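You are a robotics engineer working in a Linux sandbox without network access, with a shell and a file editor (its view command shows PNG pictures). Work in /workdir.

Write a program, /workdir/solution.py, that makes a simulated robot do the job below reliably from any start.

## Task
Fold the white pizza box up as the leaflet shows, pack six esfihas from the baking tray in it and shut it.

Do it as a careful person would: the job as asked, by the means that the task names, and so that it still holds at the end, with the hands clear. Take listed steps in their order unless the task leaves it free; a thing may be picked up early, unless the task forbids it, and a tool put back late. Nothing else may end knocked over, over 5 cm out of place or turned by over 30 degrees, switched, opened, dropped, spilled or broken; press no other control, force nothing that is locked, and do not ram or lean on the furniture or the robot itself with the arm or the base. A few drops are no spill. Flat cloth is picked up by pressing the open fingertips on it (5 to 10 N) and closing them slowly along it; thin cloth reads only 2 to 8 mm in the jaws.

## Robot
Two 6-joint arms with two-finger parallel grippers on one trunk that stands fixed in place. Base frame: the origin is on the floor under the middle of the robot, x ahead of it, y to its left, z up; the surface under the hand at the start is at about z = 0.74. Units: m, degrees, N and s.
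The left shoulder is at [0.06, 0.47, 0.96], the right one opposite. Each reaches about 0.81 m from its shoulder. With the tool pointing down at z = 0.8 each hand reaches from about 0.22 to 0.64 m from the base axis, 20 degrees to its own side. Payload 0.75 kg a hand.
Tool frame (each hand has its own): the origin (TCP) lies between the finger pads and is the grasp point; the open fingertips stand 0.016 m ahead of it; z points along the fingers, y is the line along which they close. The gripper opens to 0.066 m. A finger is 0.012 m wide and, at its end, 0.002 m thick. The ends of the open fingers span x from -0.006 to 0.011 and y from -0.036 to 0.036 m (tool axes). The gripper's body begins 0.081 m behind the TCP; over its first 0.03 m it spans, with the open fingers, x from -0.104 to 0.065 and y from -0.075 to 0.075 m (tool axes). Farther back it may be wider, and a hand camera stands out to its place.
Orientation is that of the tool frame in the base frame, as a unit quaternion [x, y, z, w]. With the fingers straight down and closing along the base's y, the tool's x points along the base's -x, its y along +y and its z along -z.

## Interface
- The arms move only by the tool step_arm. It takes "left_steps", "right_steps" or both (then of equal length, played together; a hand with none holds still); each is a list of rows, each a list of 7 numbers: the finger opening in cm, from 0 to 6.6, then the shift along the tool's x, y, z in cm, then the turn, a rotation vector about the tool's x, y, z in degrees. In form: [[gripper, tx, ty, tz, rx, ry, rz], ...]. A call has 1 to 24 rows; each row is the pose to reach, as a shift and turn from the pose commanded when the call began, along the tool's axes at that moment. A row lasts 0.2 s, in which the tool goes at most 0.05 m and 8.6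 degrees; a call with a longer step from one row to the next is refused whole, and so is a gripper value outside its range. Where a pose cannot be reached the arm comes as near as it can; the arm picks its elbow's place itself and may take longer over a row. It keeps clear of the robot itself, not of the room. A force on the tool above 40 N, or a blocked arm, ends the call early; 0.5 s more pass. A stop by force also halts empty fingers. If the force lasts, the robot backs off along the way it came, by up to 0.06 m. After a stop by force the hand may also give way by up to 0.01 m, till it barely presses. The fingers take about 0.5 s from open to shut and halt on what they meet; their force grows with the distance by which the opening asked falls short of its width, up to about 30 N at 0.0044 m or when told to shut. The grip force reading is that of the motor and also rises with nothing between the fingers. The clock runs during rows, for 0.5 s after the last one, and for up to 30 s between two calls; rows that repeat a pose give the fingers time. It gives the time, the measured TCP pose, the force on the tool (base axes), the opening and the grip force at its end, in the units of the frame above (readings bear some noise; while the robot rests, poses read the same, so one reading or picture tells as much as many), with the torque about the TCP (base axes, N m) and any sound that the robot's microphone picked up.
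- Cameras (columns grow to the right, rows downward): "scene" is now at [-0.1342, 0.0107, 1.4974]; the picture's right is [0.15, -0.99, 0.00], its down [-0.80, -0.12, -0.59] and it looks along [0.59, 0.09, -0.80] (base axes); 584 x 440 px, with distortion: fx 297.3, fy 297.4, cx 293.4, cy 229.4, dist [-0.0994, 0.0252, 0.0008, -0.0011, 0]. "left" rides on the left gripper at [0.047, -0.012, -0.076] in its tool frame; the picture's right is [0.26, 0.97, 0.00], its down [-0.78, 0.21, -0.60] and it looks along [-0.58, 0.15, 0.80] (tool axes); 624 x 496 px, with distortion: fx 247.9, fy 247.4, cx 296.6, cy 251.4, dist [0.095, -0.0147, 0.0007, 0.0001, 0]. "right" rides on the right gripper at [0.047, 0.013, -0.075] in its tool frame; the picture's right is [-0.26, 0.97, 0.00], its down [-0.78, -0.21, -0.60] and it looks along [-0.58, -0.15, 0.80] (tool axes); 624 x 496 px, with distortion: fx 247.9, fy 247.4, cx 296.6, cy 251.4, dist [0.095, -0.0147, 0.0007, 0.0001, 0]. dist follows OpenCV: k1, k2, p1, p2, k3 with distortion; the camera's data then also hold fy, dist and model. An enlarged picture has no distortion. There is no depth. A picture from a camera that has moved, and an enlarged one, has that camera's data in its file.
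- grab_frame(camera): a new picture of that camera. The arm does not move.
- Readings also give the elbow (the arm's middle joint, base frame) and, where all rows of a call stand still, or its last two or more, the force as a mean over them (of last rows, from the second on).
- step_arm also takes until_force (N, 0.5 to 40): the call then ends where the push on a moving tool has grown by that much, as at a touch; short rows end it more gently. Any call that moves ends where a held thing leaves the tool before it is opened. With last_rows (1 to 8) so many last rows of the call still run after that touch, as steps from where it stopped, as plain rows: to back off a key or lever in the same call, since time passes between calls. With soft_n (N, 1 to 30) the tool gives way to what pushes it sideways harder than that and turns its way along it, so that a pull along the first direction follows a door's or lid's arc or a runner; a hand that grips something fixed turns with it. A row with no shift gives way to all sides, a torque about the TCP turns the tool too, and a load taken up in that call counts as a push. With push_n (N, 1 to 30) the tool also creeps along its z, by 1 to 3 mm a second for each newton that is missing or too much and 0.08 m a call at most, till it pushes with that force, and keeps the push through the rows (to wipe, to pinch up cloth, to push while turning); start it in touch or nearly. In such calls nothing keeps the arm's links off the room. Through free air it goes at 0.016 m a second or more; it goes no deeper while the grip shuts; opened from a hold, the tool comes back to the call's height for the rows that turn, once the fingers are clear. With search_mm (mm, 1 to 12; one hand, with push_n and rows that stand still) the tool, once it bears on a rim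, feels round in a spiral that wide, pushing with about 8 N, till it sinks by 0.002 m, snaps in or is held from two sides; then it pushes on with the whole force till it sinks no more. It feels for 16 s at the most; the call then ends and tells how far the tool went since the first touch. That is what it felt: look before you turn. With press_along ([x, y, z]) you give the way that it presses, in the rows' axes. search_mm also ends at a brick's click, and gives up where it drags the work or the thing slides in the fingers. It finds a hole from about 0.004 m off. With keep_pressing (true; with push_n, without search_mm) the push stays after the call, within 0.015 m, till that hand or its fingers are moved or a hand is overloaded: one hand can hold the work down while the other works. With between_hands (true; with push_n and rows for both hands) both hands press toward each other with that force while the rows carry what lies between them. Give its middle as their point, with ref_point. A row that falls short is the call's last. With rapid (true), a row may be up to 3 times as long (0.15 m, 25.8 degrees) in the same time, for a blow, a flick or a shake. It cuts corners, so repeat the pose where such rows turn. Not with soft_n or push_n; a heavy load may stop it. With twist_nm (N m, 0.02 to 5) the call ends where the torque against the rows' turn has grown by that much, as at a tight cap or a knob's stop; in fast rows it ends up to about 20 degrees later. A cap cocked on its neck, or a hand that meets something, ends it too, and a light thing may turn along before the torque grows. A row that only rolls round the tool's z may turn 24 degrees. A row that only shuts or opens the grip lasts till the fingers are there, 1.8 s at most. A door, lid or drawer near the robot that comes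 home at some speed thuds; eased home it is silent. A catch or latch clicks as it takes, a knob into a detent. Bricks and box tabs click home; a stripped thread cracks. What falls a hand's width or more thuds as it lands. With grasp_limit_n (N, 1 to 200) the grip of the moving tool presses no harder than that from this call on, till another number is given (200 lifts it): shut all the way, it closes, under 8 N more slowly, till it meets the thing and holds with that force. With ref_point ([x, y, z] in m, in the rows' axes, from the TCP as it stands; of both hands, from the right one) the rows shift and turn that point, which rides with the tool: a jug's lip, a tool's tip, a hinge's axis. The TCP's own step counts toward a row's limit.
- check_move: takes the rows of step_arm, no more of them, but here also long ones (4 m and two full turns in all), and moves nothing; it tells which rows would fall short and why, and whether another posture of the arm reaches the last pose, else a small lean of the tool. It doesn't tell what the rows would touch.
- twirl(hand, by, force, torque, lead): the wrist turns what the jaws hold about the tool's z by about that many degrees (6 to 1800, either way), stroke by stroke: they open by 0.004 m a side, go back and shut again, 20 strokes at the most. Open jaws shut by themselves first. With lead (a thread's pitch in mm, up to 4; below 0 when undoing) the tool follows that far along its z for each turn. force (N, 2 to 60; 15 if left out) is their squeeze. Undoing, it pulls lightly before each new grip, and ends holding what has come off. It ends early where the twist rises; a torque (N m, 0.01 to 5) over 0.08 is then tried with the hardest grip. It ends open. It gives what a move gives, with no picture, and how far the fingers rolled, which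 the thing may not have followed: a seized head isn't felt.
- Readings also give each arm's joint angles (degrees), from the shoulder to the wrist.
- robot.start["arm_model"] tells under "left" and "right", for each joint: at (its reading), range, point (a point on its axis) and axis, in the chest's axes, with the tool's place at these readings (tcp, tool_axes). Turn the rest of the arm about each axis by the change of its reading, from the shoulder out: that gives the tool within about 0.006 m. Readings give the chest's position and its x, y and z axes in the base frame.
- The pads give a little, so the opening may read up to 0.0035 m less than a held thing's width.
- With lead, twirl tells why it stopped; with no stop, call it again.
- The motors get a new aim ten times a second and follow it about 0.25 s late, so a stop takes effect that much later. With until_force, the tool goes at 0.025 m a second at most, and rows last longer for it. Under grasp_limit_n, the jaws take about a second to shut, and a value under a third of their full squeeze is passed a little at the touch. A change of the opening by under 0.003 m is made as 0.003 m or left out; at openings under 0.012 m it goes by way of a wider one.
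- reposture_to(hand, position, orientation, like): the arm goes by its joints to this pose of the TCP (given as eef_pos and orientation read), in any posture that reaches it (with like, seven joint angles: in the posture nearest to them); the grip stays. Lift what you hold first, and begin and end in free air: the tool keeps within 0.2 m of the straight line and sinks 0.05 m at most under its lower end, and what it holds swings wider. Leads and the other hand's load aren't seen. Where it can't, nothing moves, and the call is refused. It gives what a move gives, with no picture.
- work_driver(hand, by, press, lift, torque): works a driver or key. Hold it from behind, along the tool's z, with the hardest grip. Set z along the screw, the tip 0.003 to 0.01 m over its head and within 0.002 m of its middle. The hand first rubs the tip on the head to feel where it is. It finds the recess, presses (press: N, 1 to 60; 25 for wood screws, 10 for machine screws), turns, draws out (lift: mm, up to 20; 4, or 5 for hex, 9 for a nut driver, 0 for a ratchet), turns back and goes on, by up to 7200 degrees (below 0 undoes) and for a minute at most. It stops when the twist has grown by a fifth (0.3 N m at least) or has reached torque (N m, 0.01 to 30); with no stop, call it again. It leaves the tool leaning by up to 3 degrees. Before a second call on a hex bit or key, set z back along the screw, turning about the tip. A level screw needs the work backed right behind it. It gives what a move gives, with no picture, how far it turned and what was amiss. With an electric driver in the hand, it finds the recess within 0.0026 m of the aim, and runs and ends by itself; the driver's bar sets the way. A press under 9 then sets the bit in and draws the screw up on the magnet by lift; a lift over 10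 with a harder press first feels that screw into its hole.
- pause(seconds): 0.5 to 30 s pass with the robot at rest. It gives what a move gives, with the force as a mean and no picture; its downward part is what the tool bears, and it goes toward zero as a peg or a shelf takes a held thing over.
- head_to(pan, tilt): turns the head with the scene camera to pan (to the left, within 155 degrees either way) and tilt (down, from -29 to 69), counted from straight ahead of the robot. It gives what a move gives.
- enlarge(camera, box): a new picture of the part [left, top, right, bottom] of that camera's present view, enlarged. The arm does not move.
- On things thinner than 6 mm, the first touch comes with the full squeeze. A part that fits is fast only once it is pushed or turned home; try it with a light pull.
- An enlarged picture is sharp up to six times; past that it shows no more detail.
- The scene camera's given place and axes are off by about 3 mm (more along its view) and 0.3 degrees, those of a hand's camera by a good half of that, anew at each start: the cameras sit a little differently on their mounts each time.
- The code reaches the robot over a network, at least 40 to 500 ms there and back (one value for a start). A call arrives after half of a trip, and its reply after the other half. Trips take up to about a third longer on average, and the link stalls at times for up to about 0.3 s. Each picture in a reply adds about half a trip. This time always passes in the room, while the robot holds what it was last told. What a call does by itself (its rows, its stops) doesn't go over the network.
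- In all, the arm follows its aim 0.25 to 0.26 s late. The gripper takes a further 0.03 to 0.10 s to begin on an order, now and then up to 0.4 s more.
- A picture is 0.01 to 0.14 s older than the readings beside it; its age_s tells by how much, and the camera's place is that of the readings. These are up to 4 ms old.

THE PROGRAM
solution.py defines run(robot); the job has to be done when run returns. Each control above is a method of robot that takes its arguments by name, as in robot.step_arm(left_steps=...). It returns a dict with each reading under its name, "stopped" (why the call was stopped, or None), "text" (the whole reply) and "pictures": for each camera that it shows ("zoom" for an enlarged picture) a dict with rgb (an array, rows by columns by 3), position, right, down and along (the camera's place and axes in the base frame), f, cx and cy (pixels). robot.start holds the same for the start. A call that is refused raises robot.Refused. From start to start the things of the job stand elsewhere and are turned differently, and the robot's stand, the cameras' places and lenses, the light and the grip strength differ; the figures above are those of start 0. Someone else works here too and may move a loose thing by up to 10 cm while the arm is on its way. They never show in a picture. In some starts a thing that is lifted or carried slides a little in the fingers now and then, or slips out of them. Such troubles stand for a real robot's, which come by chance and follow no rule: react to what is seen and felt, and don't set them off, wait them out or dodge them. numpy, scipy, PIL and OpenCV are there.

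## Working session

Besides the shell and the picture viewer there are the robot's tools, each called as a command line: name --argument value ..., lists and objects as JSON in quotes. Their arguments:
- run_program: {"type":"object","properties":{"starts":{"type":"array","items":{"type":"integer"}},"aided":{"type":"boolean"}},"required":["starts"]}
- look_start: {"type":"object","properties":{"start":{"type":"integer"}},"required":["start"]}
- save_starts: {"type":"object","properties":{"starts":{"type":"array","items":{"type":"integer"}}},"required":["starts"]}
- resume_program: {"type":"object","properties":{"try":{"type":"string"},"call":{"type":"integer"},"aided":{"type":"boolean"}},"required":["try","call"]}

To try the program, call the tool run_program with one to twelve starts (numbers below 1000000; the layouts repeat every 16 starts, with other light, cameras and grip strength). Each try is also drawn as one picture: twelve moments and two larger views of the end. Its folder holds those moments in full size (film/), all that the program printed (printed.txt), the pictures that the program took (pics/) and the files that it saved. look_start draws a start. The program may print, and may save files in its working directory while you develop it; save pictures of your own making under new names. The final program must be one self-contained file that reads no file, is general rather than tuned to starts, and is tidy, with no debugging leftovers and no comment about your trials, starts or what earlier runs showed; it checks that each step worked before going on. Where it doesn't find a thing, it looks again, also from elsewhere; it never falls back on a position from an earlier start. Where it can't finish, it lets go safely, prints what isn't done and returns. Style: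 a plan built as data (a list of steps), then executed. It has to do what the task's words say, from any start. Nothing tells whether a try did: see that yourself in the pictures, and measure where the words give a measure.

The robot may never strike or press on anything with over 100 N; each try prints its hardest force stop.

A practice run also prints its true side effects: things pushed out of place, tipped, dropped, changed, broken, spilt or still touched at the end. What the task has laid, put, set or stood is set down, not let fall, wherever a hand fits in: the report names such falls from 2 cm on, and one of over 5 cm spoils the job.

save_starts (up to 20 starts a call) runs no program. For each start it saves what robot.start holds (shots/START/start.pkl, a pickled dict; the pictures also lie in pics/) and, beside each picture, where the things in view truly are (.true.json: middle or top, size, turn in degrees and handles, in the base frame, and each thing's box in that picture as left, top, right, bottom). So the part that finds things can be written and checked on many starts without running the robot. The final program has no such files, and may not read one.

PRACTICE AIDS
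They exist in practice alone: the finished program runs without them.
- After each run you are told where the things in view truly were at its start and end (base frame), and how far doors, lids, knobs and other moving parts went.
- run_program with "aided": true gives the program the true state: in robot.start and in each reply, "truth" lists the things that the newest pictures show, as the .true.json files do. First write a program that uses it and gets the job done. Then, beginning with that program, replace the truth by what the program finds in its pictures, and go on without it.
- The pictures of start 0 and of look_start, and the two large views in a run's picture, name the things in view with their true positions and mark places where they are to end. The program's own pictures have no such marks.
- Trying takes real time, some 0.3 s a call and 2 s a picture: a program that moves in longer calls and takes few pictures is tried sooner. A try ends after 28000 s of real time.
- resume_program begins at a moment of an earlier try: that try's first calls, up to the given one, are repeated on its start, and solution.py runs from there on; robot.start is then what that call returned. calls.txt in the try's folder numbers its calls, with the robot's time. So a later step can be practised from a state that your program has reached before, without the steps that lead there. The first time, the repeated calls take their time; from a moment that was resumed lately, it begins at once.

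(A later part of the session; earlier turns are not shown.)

```bash
cd /workdir/src; cat a_base.py b_model.py d_arm.py
```

```text
"""Fold a flat pizza box, pack six esfihas in it and shut it.

Lengths are in millimetres and angles in degrees, except where they go to or
come from the robot. The box frame has its origin on the table under the middle
of the base, u across the box (away from the robot) and v toward the lid.

Creases spring back by about two fifths, so each is bent well past its place.
A model of the blank is matched to the camera's pictures before and after every
move, and a step of the plan is repeated until the pictures show it done.
"""
import re
from collections import namedtuple
from contextlib import suppress
from copy import copy
from itertools import product

import cv2
import numpy as np
from scipy import ndimage
from scipy.optimize import least_squares
from scipy.spatial import cKDTree
from scipy.spatial.transform import Rotation

TABLE = 740.0
UP = np.array([0.0, 0.0, 1.0])


class Retry(Exception):
    """A move was broken off; look again and go on from what is seen."""


class Misplaced(Exception):
    """The box has to stand at another place for the next move."""


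def expect(holds, otherwise):
    if not holds:
        raise Retry(otherwise)


# ---------------------------------------------------------------- geometry

def unit(v):
    v = np.asarray(v, float)
    return v / (np.linalg.norm(v, axis=-1, keepdims=True) + 1e-12)


def cs(angle):
    """Cosine and sine."""
    return np.array([np.cos(np.radians(angle)), np.sin(np.radians(angle))])


def turn(vector):
    """Rotation matrix of a rotation vector."""
    return Rotation.from_rotvec(vector, degrees=True).as_matrix()


def turn_of(matrix):
    return Rotation.from_matrix(matrix).as_rotvec(degrees=True)


def about(axis, angle):
    """Rotation(s) about the y (1) or z (2) axis."""
    c, s = cs(np.asarray(angle, float))
    i, j = (axis + 1) % 3, (axis + 2) % 3
    R = np.zeros(np.shape(c) + (3, 3))
    R[..., axis, axis] = 1
    R[..., i, i], R[..., i, j], R[..., j, i], R[..., j, j] = c, -s, s, c
    return R


def frame(along, closing):
    """Tool orientation from the way the fingers point and the line they close on."""
    z = unit(along)
    y = unit(closing - z * np.dot(closing, z))
    return np.column_stack([np.cross(y, z), y, z])


def steps(start, end, size):
    """Values from just after start up to end, no more than size apart."""
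    return np.linspace(start, end, int(abs(end - start) / size) + 2)[1:]


# ---------------------------------------------------------------- the blank

CARD = 3.0
SIDE_U, WALL_V, EAR_V, WING_U, FLAP_V = 101.5, 106.5, 103.0, 97.5, 350.5
SIDE, FRONT, TOP, INNER, BACK, WING = 41.8, 42.8, 7.3, 38.9, 43.5, 34.0

Panel = namedtuple('Panel', 'parent hinge out outlines')


def mirrored(half):
    return half + [(-u, v) for u, v in reversed(half)]


def blank_panels():
    """The flat blank: each panel's parent, hinge point, outward direction and convex outlines."""
    tab = [(39, -195.5), (40, -198.5), (71, -198.5), (72, -195.5)]
    panels = {
        'base': Panel(None, (0, 0), (0, 1), [mirrored([(SIDE_U, -WALL_V), (SIDE_U, WALL_V)])]),
        'front wall': Panel('base', (0, -WALL_V), (0, -1), [mirrored([(101.3, -149.3), (101.3, -WALL_V)])]),
        'wall top': Panel('front wall', (0, -149.3), (0, -1), [mirrored([(98, -156.6), (98.5, -149.3)])]),
        'inner wall': Panel('wall top', (0, -156.6), (0, -1),
                            [mirrored([(95.5, -195.5), (98, -156.6)]), tab, [(-u, v) for u, v in tab]]),
        'back wall': Panel('base', (0, WALL_V), (0, 1), [mirrored([(100.5, WALL_V), (100.5, 150)])]),
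        'lid': Panel('back wall', (0, 150), (0, 1), [mirrored([(WING_U, 150), (WING_U, FLAP_V)])]),
        'flap': Panel('lid', (0, FLAP_V), (0, 1), [mirrored([(92.5, FLAP_V), (80.5, 385)])]),
    }
    for name, s in (('near', -1), ('far', 1)):
        for part, parent, hinge, out, outline in (
                ('side', 'base', (SIDE_U, 0), (1, 0),
                 [(SIDE_U, -EAR_V), (143.3, -EAR_V), (143.3, EAR_V), (SIDE_U, EAR_V)]),
                ('front ear', name + ' side', (122.5, -EAR_V), (0, -1),
                 [(103.5, -EAR_V), (103.5, -157.7), (131.5, -157.7), (141.5, -137), (141.5, -EAR_V)]),
                ('back ear', name + ' side', (122.5, EAR_V), (0, 1),
                 [(103.5, EAR_V), (141.5, EAR_V), (141.5, 133), (131.5, 152.8), (103.5, 152.8)]),
                ('wing', 'lid', (WING_U, 250), (1, 0),
                 [(WING_U, 155.5), (104, 157.5), (113, 166), (123, 178), (131.5, 192.5), (131.5, 330),
                  (WING_U, 344)])):
            panels[name + ' ' + part] = Panel(parent, (s * hinge[0], hinge[1]), (s * out[0], out[1]),
                                              [[(s * u, v) for u, v in outline]])
    return panels


PANELS = blank_panels()
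NAMES = list(PANELS)


def lineage(name):
    return [name] + lineage(PANELS[name].parent) if name else []


# CARRIES[k, i]: the crease of panel k swings panel i.
CARRIES = np.array([[k in lineage(i) for i in NAMES] for k in NAMES])
LONG = 'back wall', 'lid'  # the creases that swing the whole lid
# How far each crease may have moved between two looks without being worked.
GIVE, FIXED = np.where(np.isin(NAMES, LONG), 1.0, 3.0), np.full(len(NAMES), 0.01)


BROWN, WHITE, DARK = range(3)  # the table and cut edges are brown


class Slabs:
    """The panels as convex slabs in the flat blank, with sample points along their edges."""

    def __init__(self):
        planes, white, self.owner, samples = [], [], [], []
        for index, name in enumerate(NAMES):
            creases = [p for n, p in PANELS.items() if p.parent and name in (n, p.parent)]
            for outline in PANELS[name].outlines:
                corners = np.array([(u, v, CARD / 2) for u, v in outline], float)
                faces = [(0, 0, 1, CARD), (0, 0, -1, 0)]
                plain = [True, True]
                for a, b in zip(corners, np.roll(corners, -1, 0)):
                    along = unit(b - a)
                    out = np.cross(along, UP)
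                    out *= np.sign(out @ (a - corners.mean(0)))
                    crease = any(abs(np.dot(a[:2] - p.hinge, p.out)) + abs(np.dot(b[:2] - p.hinge, p.out)) < 0.1
                                 for p in creases)
                    faces.append((*out, out @ a + crease))
                    plain.append(crease)
                    length = np.linalg.norm(b - a)
                    count = int(round(length / 6))
                    samples += [(*(a + along * length * (i + 0.5) / count + out * crease + UP * z), *along, index)
                                for i in range(count) for z in (-CARD / 2, CARD / 2)]
                planes.append(faces + faces[:1] * (9 - len(faces)))
                white.append(plain + plain[:1] * (9 - len(plain)))
                self.owner.append(index)
        self.planes, self.white, samples = np.array(planes, float), np.array(white), np.array(samples)
        self.points, self.tangents, self.panel = samples[:, :3], samples[:, 3:6], samples[:, 6].astype(int)


SLABS = Slabs()


class Box:
    """Where the box stands (x, y, yaw) and how far each crease is bent."""

    def __init__(self, place, angles=None):
        self.place = np.array(place, float)
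        self.angles = np.zeros(len(NAMES)) if angles is None else np.array(angles, float)

    def __getitem__(self, name):
        """A crease's angle, or the sum of several."""
        return self.angles[NAMES.index(name)] if isinstance(name, str) else sum(self[part] for part in name)

    def copy(self):
        return Box(self.place, self.angles)

    def bent(self, angles):
        """A copy with these creases at other angles."""
        return Box(self.place, [angles.get(name, angle) for name, angle in zip(NAMES, self.angles)])

    def is_like(self, other):
        return (abs(self.place - other.place) < (7, 7, 3)).all() and abs(self.angles - other.angles).max() < 12

    @property
    def origin(self):
        return np.array([self.place[0], self.place[1], TABLE])

    @property
    def axes(self):
        return about(2, self.place[2])

    def to_world(self, points):
        return self.origin + np.asarray(points, float) @ self.axes.T

    def to_box(self, points):
        return (points - self.origin) @ self.axes

    def frames(self):
        """Each panel's rotation and shift from the flat blank, and its crease's axis and point."""
        R, t, axes, pivots = [self.axes], [self.origin], [UP], [self.origin]
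        for name, angle in zip(NAMES[1:], self.angles[1:]):
            panel = PANELS[name]
            k = NAMES.index(panel.parent)
            axis, hinge = np.array([panel.out[1], -panel.out[0], 0.0]), np.array([*panel.hinge, CARD / 2])
            axes.append(R[k] @ axis)
            pivots.append(R[k] @ hinge + t[k])
            R.append(R[k] @ turn(axis * angle))
            t.append(pivots[-1] - R[-1] @ hinge)
        return np.array(R), np.array(t), np.array(axes), np.array(pivots)

    def rim(self, names=NAMES):
        """Points along the edges of these panels."""
        R, t = self.frames()[:2]
        chosen = np.isin(SLABS.panel, [NAMES.index(n) for n in names])
        panel = SLABS.panel[chosen]
        return np.einsum('nij,nj->ni', R[panel], SLABS.points[chosen]) + t[panel]

    def shows(self, eye, rays, frames=None):
        """What these rays from the eye first meet: a white face, a face turned down and dark, or neither."""
        R, t = (a[SLABS.owner] for a in (frames or self.frames())[:2])
        normals = np.einsum('sij,spj->spi', R, SLABS.planes[..., :3])
        gap = SLABS.planes[..., 3] + np.einsum('spi,si->sp', normals, t - eye)
        slope = normals.astype(np.float32) @ rays.T.astype(np.float32) + np.float32(1e-9)
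        depth = gap.astype(np.float32)[..., None] / slope
        entering = np.where(slope < 0, depth, np.float32(0))
        first = entering.max(1)
        first[(first >= np.where(slope > 0, depth, np.float32(1e9)).min(1)) | (first <= 0)] = np.inf
        slab, ray = first.argmin(0), np.arange(len(rays))
        plane = entering[slab, :, ray].argmax(1)
        face = np.isfinite(first[slab, ray]) & SLABS.white[slab, plane]
        return np.where(face, np.where(normals[slab, plane, 2] > -0.22, WHITE, DARK), BROWN)


# ---------------------------------------------------------------- the arms

SHOULDER = {'left': np.array([60.0, 470, 960]), 'right': np.array([60.0, -470, 960])}
SIGNS = {'left': np.array([-1.0, 1, 1, -1, 1, -1]), 'right': np.ones(6)}
UPPER_ARM, FOREARM, HAND = np.array([59.55, 0, 300]), 300.0, 199.7
LOWEST, HIGHEST = np.array([-175, -104, 22, -175, -105, -175]), np.array([175, 63, 165, 175, 120, 175])
STIFFNESS = np.array([43.0, 230, 220, 70, 35, 10])  # N m / rad
LIKELY_ERROR = np.array([2, 1.5, 1.5, 3, 3, 3, 8, 8, 4, 2, 2, 2, 0.3, 0.3, 0.3])
PARKED = np.array([-15.0, -40, 125, 0, 45, 0])
TIP, CAMERA, OPEN = np.array([3, 0, 13.5]), np.array([47.0, 0, -76]), 66.0
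SIGHT = about(1, -14)[:, 2]  # from the camera, through the part of its picture that the fingers leave free
HULL = np.array([(x, side * y, z) for side in (1, -1) for x, y, z in (
    (0, 36, 13), (0, 75, -81), (0, 75, -111), (-104, 30, -90), (65, 22, -76), (28, 28, -200), (-28, 28, -200))]) - TIP
# Wrist postures: bent down, bent up, or with the whole arm in one upright plane.
BENT, FLIPPED, PLANAR = 1, -1, 0


class Pose(namedtuple('Pose', 'point axes grip', defaults=[None])):
    """The point between the fingertips, the tool's axes and the opening."""

    def above(self, height):
        return self._replace(point=self.point + height * UP)


def forward(side, joints):
    """TCP and tool axes, and a point and the axis of each joint."""
    angles = np.moveaxis(joints * SIGNS[side], -1, 0)
    R, point, pivots, hinges = np.eye(3), SHOULDER[side], [], []
    links = {1: UPPER_ARM, 2: UP * FOREARM, 5: UP * HAND}
    for k, axis in enumerate((2, 1, 1, 2, 1, 2)):
        R = R @ about(axis, angles[k])
        pivots.append(point)
        hinges.append(R[..., axis] * SIGNS[side][k])
        point = point + R @ links.get(k, np.zeros(3))
    return point, R, np.stack(np.broadcast_arrays(*pivots), -2), np.stack(hinges, -2)


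def bearing(v):
    return np.degrees(np.arctan2(v[..., 1], v[..., 0]))


def arccos(x):
    return np.degrees(np.arccos(np.clip(x, -1, 1)))


def inverse(side, tcp, axes, posture):
    """Joint angles for a tool pose; out of reach, those of the stretched arm."""
    wrist = tcp - axes[..., 2] * HAND - SHOULDER[side]
    waist, reach, upper = bearing(wrist), np.linalg.norm(wrist, axis=-1), np.linalg.norm(UPPER_ARM)
    slope, crook = arccos(wrist[..., 2] / reach), arccos(UPPER_ARM[2] / upper)
    shoulder = slope - crook - arccos((upper ** 2 + reach ** 2 - FOREARM ** 2) / (2 * upper * reach))
    fore = slope + arccos((FOREARM ** 2 + reach ** 2 - upper ** 2) / (2 * FOREARM * reach))
    M = about(1, -fore) @ about(2, -waist) @ axes
    if posture == PLANAR:
        hand = 0 * waist, bearing(M[..., [2, 0], 2]), 0 * waist
    else:
        hand = (bearing(posture * M[..., 2]), posture * arccos(M[..., 2, 2]),
                bearing(posture * M[..., 2, :] * [-1, 1, 1]))
    return np.stack([waist, shoulder, fore - shoulder, *hand], -1) * SIGNS[side]


def sag_and_friction(side, joints):
    """How far each joint sags under the arm's weight, and how far it trails a move."""
    _, R, pivots, hinges = forward(side, joints)
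    shoulder, elbow, wrist = pivots[[0, 2, 3]]
    load = np.zeros(6)
    for centre, mass, last in ((0.35 * shoulder + 0.65 * elbow, 0.8, 1), ((elbow + wrist) / 2, 0.95, 2),
                               (wrist + 90 * R[:, 2], 0.75, 5)):
        load += mass * 9.81e-3 * (np.cross(centre - pivots, -UP) * hinges).sum(1) * (np.arange(6) <= last)
    return (load * [0, 0.155, 0.145, 0.5, 0.8, 0],
            [0.33, 0.1, 0.43, 0.12, 0.13, 0.3] + abs(load) * [0, 0.08, 0, 0, 0.07, 0])


def stack(poses):
    return np.array([p.point for p in poses]), np.array([p.axes for p in poses])


def hull_of(points, axes):
    return points[..., None, :] + HULL @ np.swapaxes(axes, -1, -2)


class Arm:
    """One arm, commanded in true poses: it allows for its measured errors, sag, friction and softness."""

    def __init__(self, cell, side):
        self.cell, self.side = cell, side
        self.error = np.zeros(15)  # joint offsets, shoulder shift, camera shift and turn
        self.measured, self.posture, self.drift = False, BENT, np.zeros(6)
        self.sent, self.grip, self.goal = self.joints(), self.width, self.pose()

    def read(self, name):
        return self.cell.reply[self.side + '_' + name]

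    @property
    def width(self):
        return 1000 * self.read('gripper_width')

    def joints(self):
        """The joint readings, made finer by the pose reading."""
        rough = np.delete(self.read('joint angles'), 2)
        fine = inverse(self.side, 1000 * np.array(self.read('eef_pos')),
                       Rotation.from_quat(self.read('orientation')).as_matrix(), BENT if rough[4] >= 0 else FLIPPED)
        return fine if abs(fine - rough).max() < 0.5 else rough

    def pose(self, joints=None):
        tcp, axes = forward(self.side, (self.joints() if joints is None else joints) + self.error[:6])[:2]
        return Pose(tcp + axes @ TIP + self.error[6:9], axes)

    def solve(self, points, axes, posture):
        points = points - self.error[6:9]
        if posture == PLANAR:
            axes = about(2, bearing(points - SHOULDER[self.side])) @ about(1, arccos(axes[..., 2, 2]))
        return inverse(self.side, points - axes @ TIP, axes, posture) - self.error[:6]

    def slanted(self, point, tilt, grip=None):
        """The planar pose with the fingers tilted away from the shoulder."""
        azimuth = bearing(point - self.error[6:9] - SHOULDER[self.side])
        return Pose(point, about(2, azimuth) @ about(1, 180 - tilt), grip)

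    def margin(self, points, axes, posture):
        """The least room along a path: degrees to the joints' limits, millimetres to things around."""
        joints = np.unwrap(self.solve(points, axes, posture), period=360, axis=-2)
        room = np.minimum(joints - LOWEST, HIGHEST - joints).min(-1)
        if posture != PLANAR:
            room = np.minimum(room, abs(joints[..., 4]) - 12)
        return np.minimum(room, self.clearance(points, axes)).min(-1)

    def clearance(self, points, axes):
        """The hand's room from the robot's own platform and shoulder, and from the things around."""
        hull = hull_of(points, axes)
        x, y, z = np.moveaxis(hull - self.error[6:9] - SHOULDER[self.side], -1, 0)
        robot = np.minimum(np.maximum(x - 128, z + 65), np.hypot(x, y) - 115)
        return np.minimum(robot, self.cell.room.for_hand(hull)).min(-1)

    def resync(self):
        """After a stop the command is the pose that the arm had then; it has sagged from there since."""
        self.sent = self.joints() - 0.8 * sag_and_friction(self.side, self.joints())[0]

    def send(self, aims, grips, **options):
        """Play joint aims and openings as rows."""
        rows, joints, grip = [], self.sent, self.grip
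        for aim, opening in zip(aims, grips):
            (p0, R0), (p1, R1) = forward(self.side, joints)[:2], forward(self.side, aim)[:2]
            count = int(max(np.linalg.norm(p1 - p0) / 44, np.linalg.norm(turn_of(R0.T @ R1)) / 8)) + 1
            rows += [[joints + (aim - joints) * k / count, grip + (opening - grip) * k / count]
                     for k in range(1, count + 1)]
            joints, grip = aim, opening
        # The gripper makes no change under 3 mm, so small ones are gathered.
        grip, last, way = self.grip, 0, 0
        for index, row in enumerate(rows):
            if abs(row[1] - grip) > 3.05:
                grip, last, way = row[1], index, np.sign(row[1] - grip)
            row[1] = grip
        if (grips[-1] - grip) * way > 0:
            for row in rows[last:]:
                row[1] = grips[-1]
        while rows:
            p0, R0 = forward(self.side, self.sent)[:2]
            played = []
            for joints, grip in rows[:24]:
                p, R = forward(self.side, joints)[:2]
                played.append(np.r_[np.clip(grip, 0, OPEN) / 10, (p - p0) @ R0 / 10, turn_of(R0.T @ R)].tolist())
            reply = self.cell.call('step_arm', **{self.side + '_steps': played}, **options)
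            stop = reply['stopped'] or ('out of reach' if 'out of reach' in reply['text'] else '')
            count = int(re.search(r'row (\d+)', stop + ' row 24').group(1))
            self.sent, self.grip = rows[:count][-1]
            rows = rows[count:] or rows[-1:] * bool(stop)
            if stop:
                self.resync()
                if 'left the tool' in stop:
                    return self.send(*zip(*rows), **options)
                self.goal = self.pose()
                raise Retry(stop)

    def path(self, poses, push=0.0, step=12, swing=5, **options):
        """Follow poses in straight lines, pushing down (or along a vector) with that many newtons."""
        force = -UP * push if np.isscalar(push) else push
        point, axes, grip = self.goal.point, self.goal.axes, self.grip
        targets, grips = [], [grip]
        for pose in poses:
            spin, opening = turn_of(axes.T @ pose.axes), grip if pose.grip is None else pose.grip
            count = int(max(np.linalg.norm(pose.point - point) / step, np.linalg.norm(spin) / swing, 1e-3) + 0.999)
            for t in np.arange(1, count + 1) / count:
                targets.append(self.solve(point + (pose.point - point) * t, axes @ turn(spin * t), self.posture))
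                grips.append(grip + (opening - grip) * t)
            point, axes, grip = pose.point, pose.axes, opening
        before, aims = self.joints(), []
        if abs(np.diff([before] + targets, axis=0)).max() > 60 or min(q[2] for q in targets) < 14:
            raise Retry('out of reach')
        for target in targets:
            sag, friction = sag_and_friction(self.side, target)
            tcp, R, pivots, hinges = forward(self.side, target)
            give = np.degrees(np.cross(tcp + R @ TIP - pivots, force) * hinges).sum(1) / 1000 / STIFFNESS
            self.drift = np.clip(self.drift + 2 * np.clip((target - before) / 0.08, -1, 1), -1, 1)
            if not aims:
                aims.append(before - sag + 0.8 * friction * self.drift + give)
            aims.append(target - sag + friction * self.drift + give)
            before = target
        self.goal = Pose(point, axes)
        self.send(aims, grips, **options)

    def move(self, point, push=0.0, **options):
        self.path([Pose(point, self.goal.axes)], push, **options)

    def press_on(self, poses, push, **options):
        """Follow poses with a firm push, eased where the force comes near a stop; returns the push that is left."""
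        for first in range(0, len(poses), 3):
            push -= np.clip(np.linalg.norm(self.read('force')) - 25, 0, push / 2)
            self.path(poses[first:first + 3], push, **options)
        return push

    def bear(self, push):
        """Press from where the hand stands, with no joint about to slip either way."""
        self.goal, self.drift = self.pose(), np.zeros(6)
        self.path([self.goal], push)

    def fingers(self, opening, **options):
        self.send([self.sent], [opening], **options)

    def settle(self):
        """Take up what is left between the hand and its goal."""
        for _ in range(3):
            if np.linalg.norm(self.pose().point - self.goal.point) < 1:
                return
            target = self.solve(self.goal.point, self.goal.axes, self.posture)
            miss, (sag, friction) = target - self.joints(), sag_and_friction(self.side, target)
            way = np.sign(miss) * (abs(miss) > 0.05)
            aim = np.where(way * self.drift > 0.9, self.sent + miss, target - sag + friction * way)
            self.drift = np.where(way == 0, self.drift, way)
            self.send([np.where(way == 0, self.sent, aim)], [self.grip])

    def touch(self, pose, push):
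        """Come down on a surface; returns how much higher it lies than the pose."""
        self.path([pose.above(8)])
        self.settle()
        self.move(pose.point - 4 * UP, push, step=4)
        higher = self.pose().point[2] - pose.point[2] - 1
        self.goal = Pose(pose.point + higher * UP, pose.axes)
        return higher

    def raised(self, joints, height):
        """These joints with the shoulder swung back until the hand is above that height."""
        tries = joints - np.outer(np.arange(0, 60, 1.5), [0, 1, 0, 0, 0, 0])
        lowest = hull_of(*self.pose(tries)[:2])[..., 2].min(-1)
        return tries[np.minimum(lowest, TABLE + height).argmax()]

    def swing_to(self, joints, grip=None):
        """Go by the joints through free air, as near as the arm can come."""
        self.goal, self.drift = self.pose(joints), np.zeros(6)
        if abs(joints - self.joints()).max() > 1.5 or grip is not None and abs(grip - self.grip) > 3:
            try:
                self.send([joints - sag_and_friction(self.side, joints)[0]], [self.grip if grip is None else grip],
                          grasp_limit_n=200)
            except Retry as stop:
                if str(stop) != 'out of reach':
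                    raise

    def reposture(self, start, end, depth=0):
        aim = end - sag_and_friction(self.side, end)[0]
        tcp, axes = forward(self.side, aim)[:2]
        try:
            reply = self.cell.call('reposture_to', hand=self.side, position=(tcp / 1000).tolist(),
                                   orientation=Rotation.from_matrix(axes).as_quat().tolist(),
                                   like=np.insert(aim, 2, 0).tolist())
        except Retry:
            if depth > 2:
                raise
            self.reposture(start, (start + end) / 2, depth + 1)
            return self.reposture((start + end) / 2, end, depth + 1)
        self.sent = aim
        if reply['stopped']:
            self.resync()
            raise Retry(reply['stopped'])

    def travel(self, target, grip=None):
        """Open the fingers, rise clear of everything, cross over and come down on these joint angles."""
        if self.grip < OPEN - 4:
            self.fingers(OPEN)
        ceiling = self.cell.ceiling()
        for height in ceiling + np.array([40, 110, 190, 270]):
            start, end = self.raised(self.joints(), height), self.raised(target, height)
            points, axes = self.pose(np.linspace(start, end, 16))[:2]
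            if hull_of(points, axes)[..., 2].min() > TABLE + ceiling + 15 and self.clearance(points, axes).min() > 0:
                break
        self.swing_to(start)
        self.reposture(start, end)
        self.swing_to(target, grip)

    def go(self, pose, posture):
        self.posture = posture
        self.travel(self.solve(pose.point, pose.axes, posture), pose.grip)

    def park(self):
        if abs(self.joints() - PARKED).max() > 5:
            self.travel(PARKED, OPEN)

    def let_go(self):
        """Open the fingers till nothing presses on them, and draw them out."""
        self.goal = self.pose()
        if self.goal.point[2] < TABLE + 80:
            for opening in steps(min(self.width, OPEN - 1), OPEN, 16):
                self.fingers(opening)
                if self.read('gripper_force') < 1:
                    break
            self.move(self.goal.point + 10 * UP - 45 * self.goal.axes[:, 2], grasp_limit_n=200)

    def view(self):
        joints, picture = self.joints(), self.cell.robot.grab_frame(camera=self.side)['pictures'][self.side]
        view = View(picture, self.cell.room, 1.5, lambda *stated: self.camera(joints, stated, self.error))
        view.joints = joints
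        return view

    def camera(self, joints, stated, error):
        """Where a camera that is stated to be there truly is, if the arm has these errors."""
        (p0, R0), (p1, R1) = (forward(self.side, joints + k * error[:6])[:2] for k in (0, 1))
        return (p1 + error[6:9] + R1 @ ((stated[0] - p0) @ R0 + error[9:12]),
                R1 @ turn(error[12:]) @ R0.T @ stated[1])

    def viewpoints(self, target, distance, tilts):
        """Poses and postures that have the target in sight."""
        lowest = TABLE + self.cell.ceiling()
        for azimuth, tilt, posture in product(range(0, 360, 30), tilts, (BENT, FLIPPED)):
            axes = about(2, azimuth) @ about(1, 180 - tilt)
            point = target + axes @ (TIP - CAMERA - distance * SIGHT)
            if (point[2] > lowest and self.clearance(point, axes) > 20
                    and self.margin(point[None], axes[None], posture) > 3):
                yield Pose(point, axes, OPEN), posture

    def fit(self, views, touched=None):
        """Fit the arm's errors to aligned pictures and to its joints on touching the card; returns the worst miss."""
        def misses(error):
            cameras = [self.camera(view.joints, view.stated, error) for view in views]
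            return np.array([view.firmness @ np.r_[eye - view.eye, turn_of(axes @ view.axes.T)]
                             for view, (eye, axes) in zip(views, cameras)])

        def residuals(error):
            self.error = error
            height = 0 if touched is None else self.pose(touched).point[2] - TABLE - CARD - 1
            return np.r_[misses(error).ravel(), error / LIKELY_ERROR, height / 0.5]

        self.error = least_squares(residuals, self.error, x_scale=LIKELY_ERROR, ftol=1e-4).x
        return np.linalg.norm(misses(self.error), axis=1).max()
```

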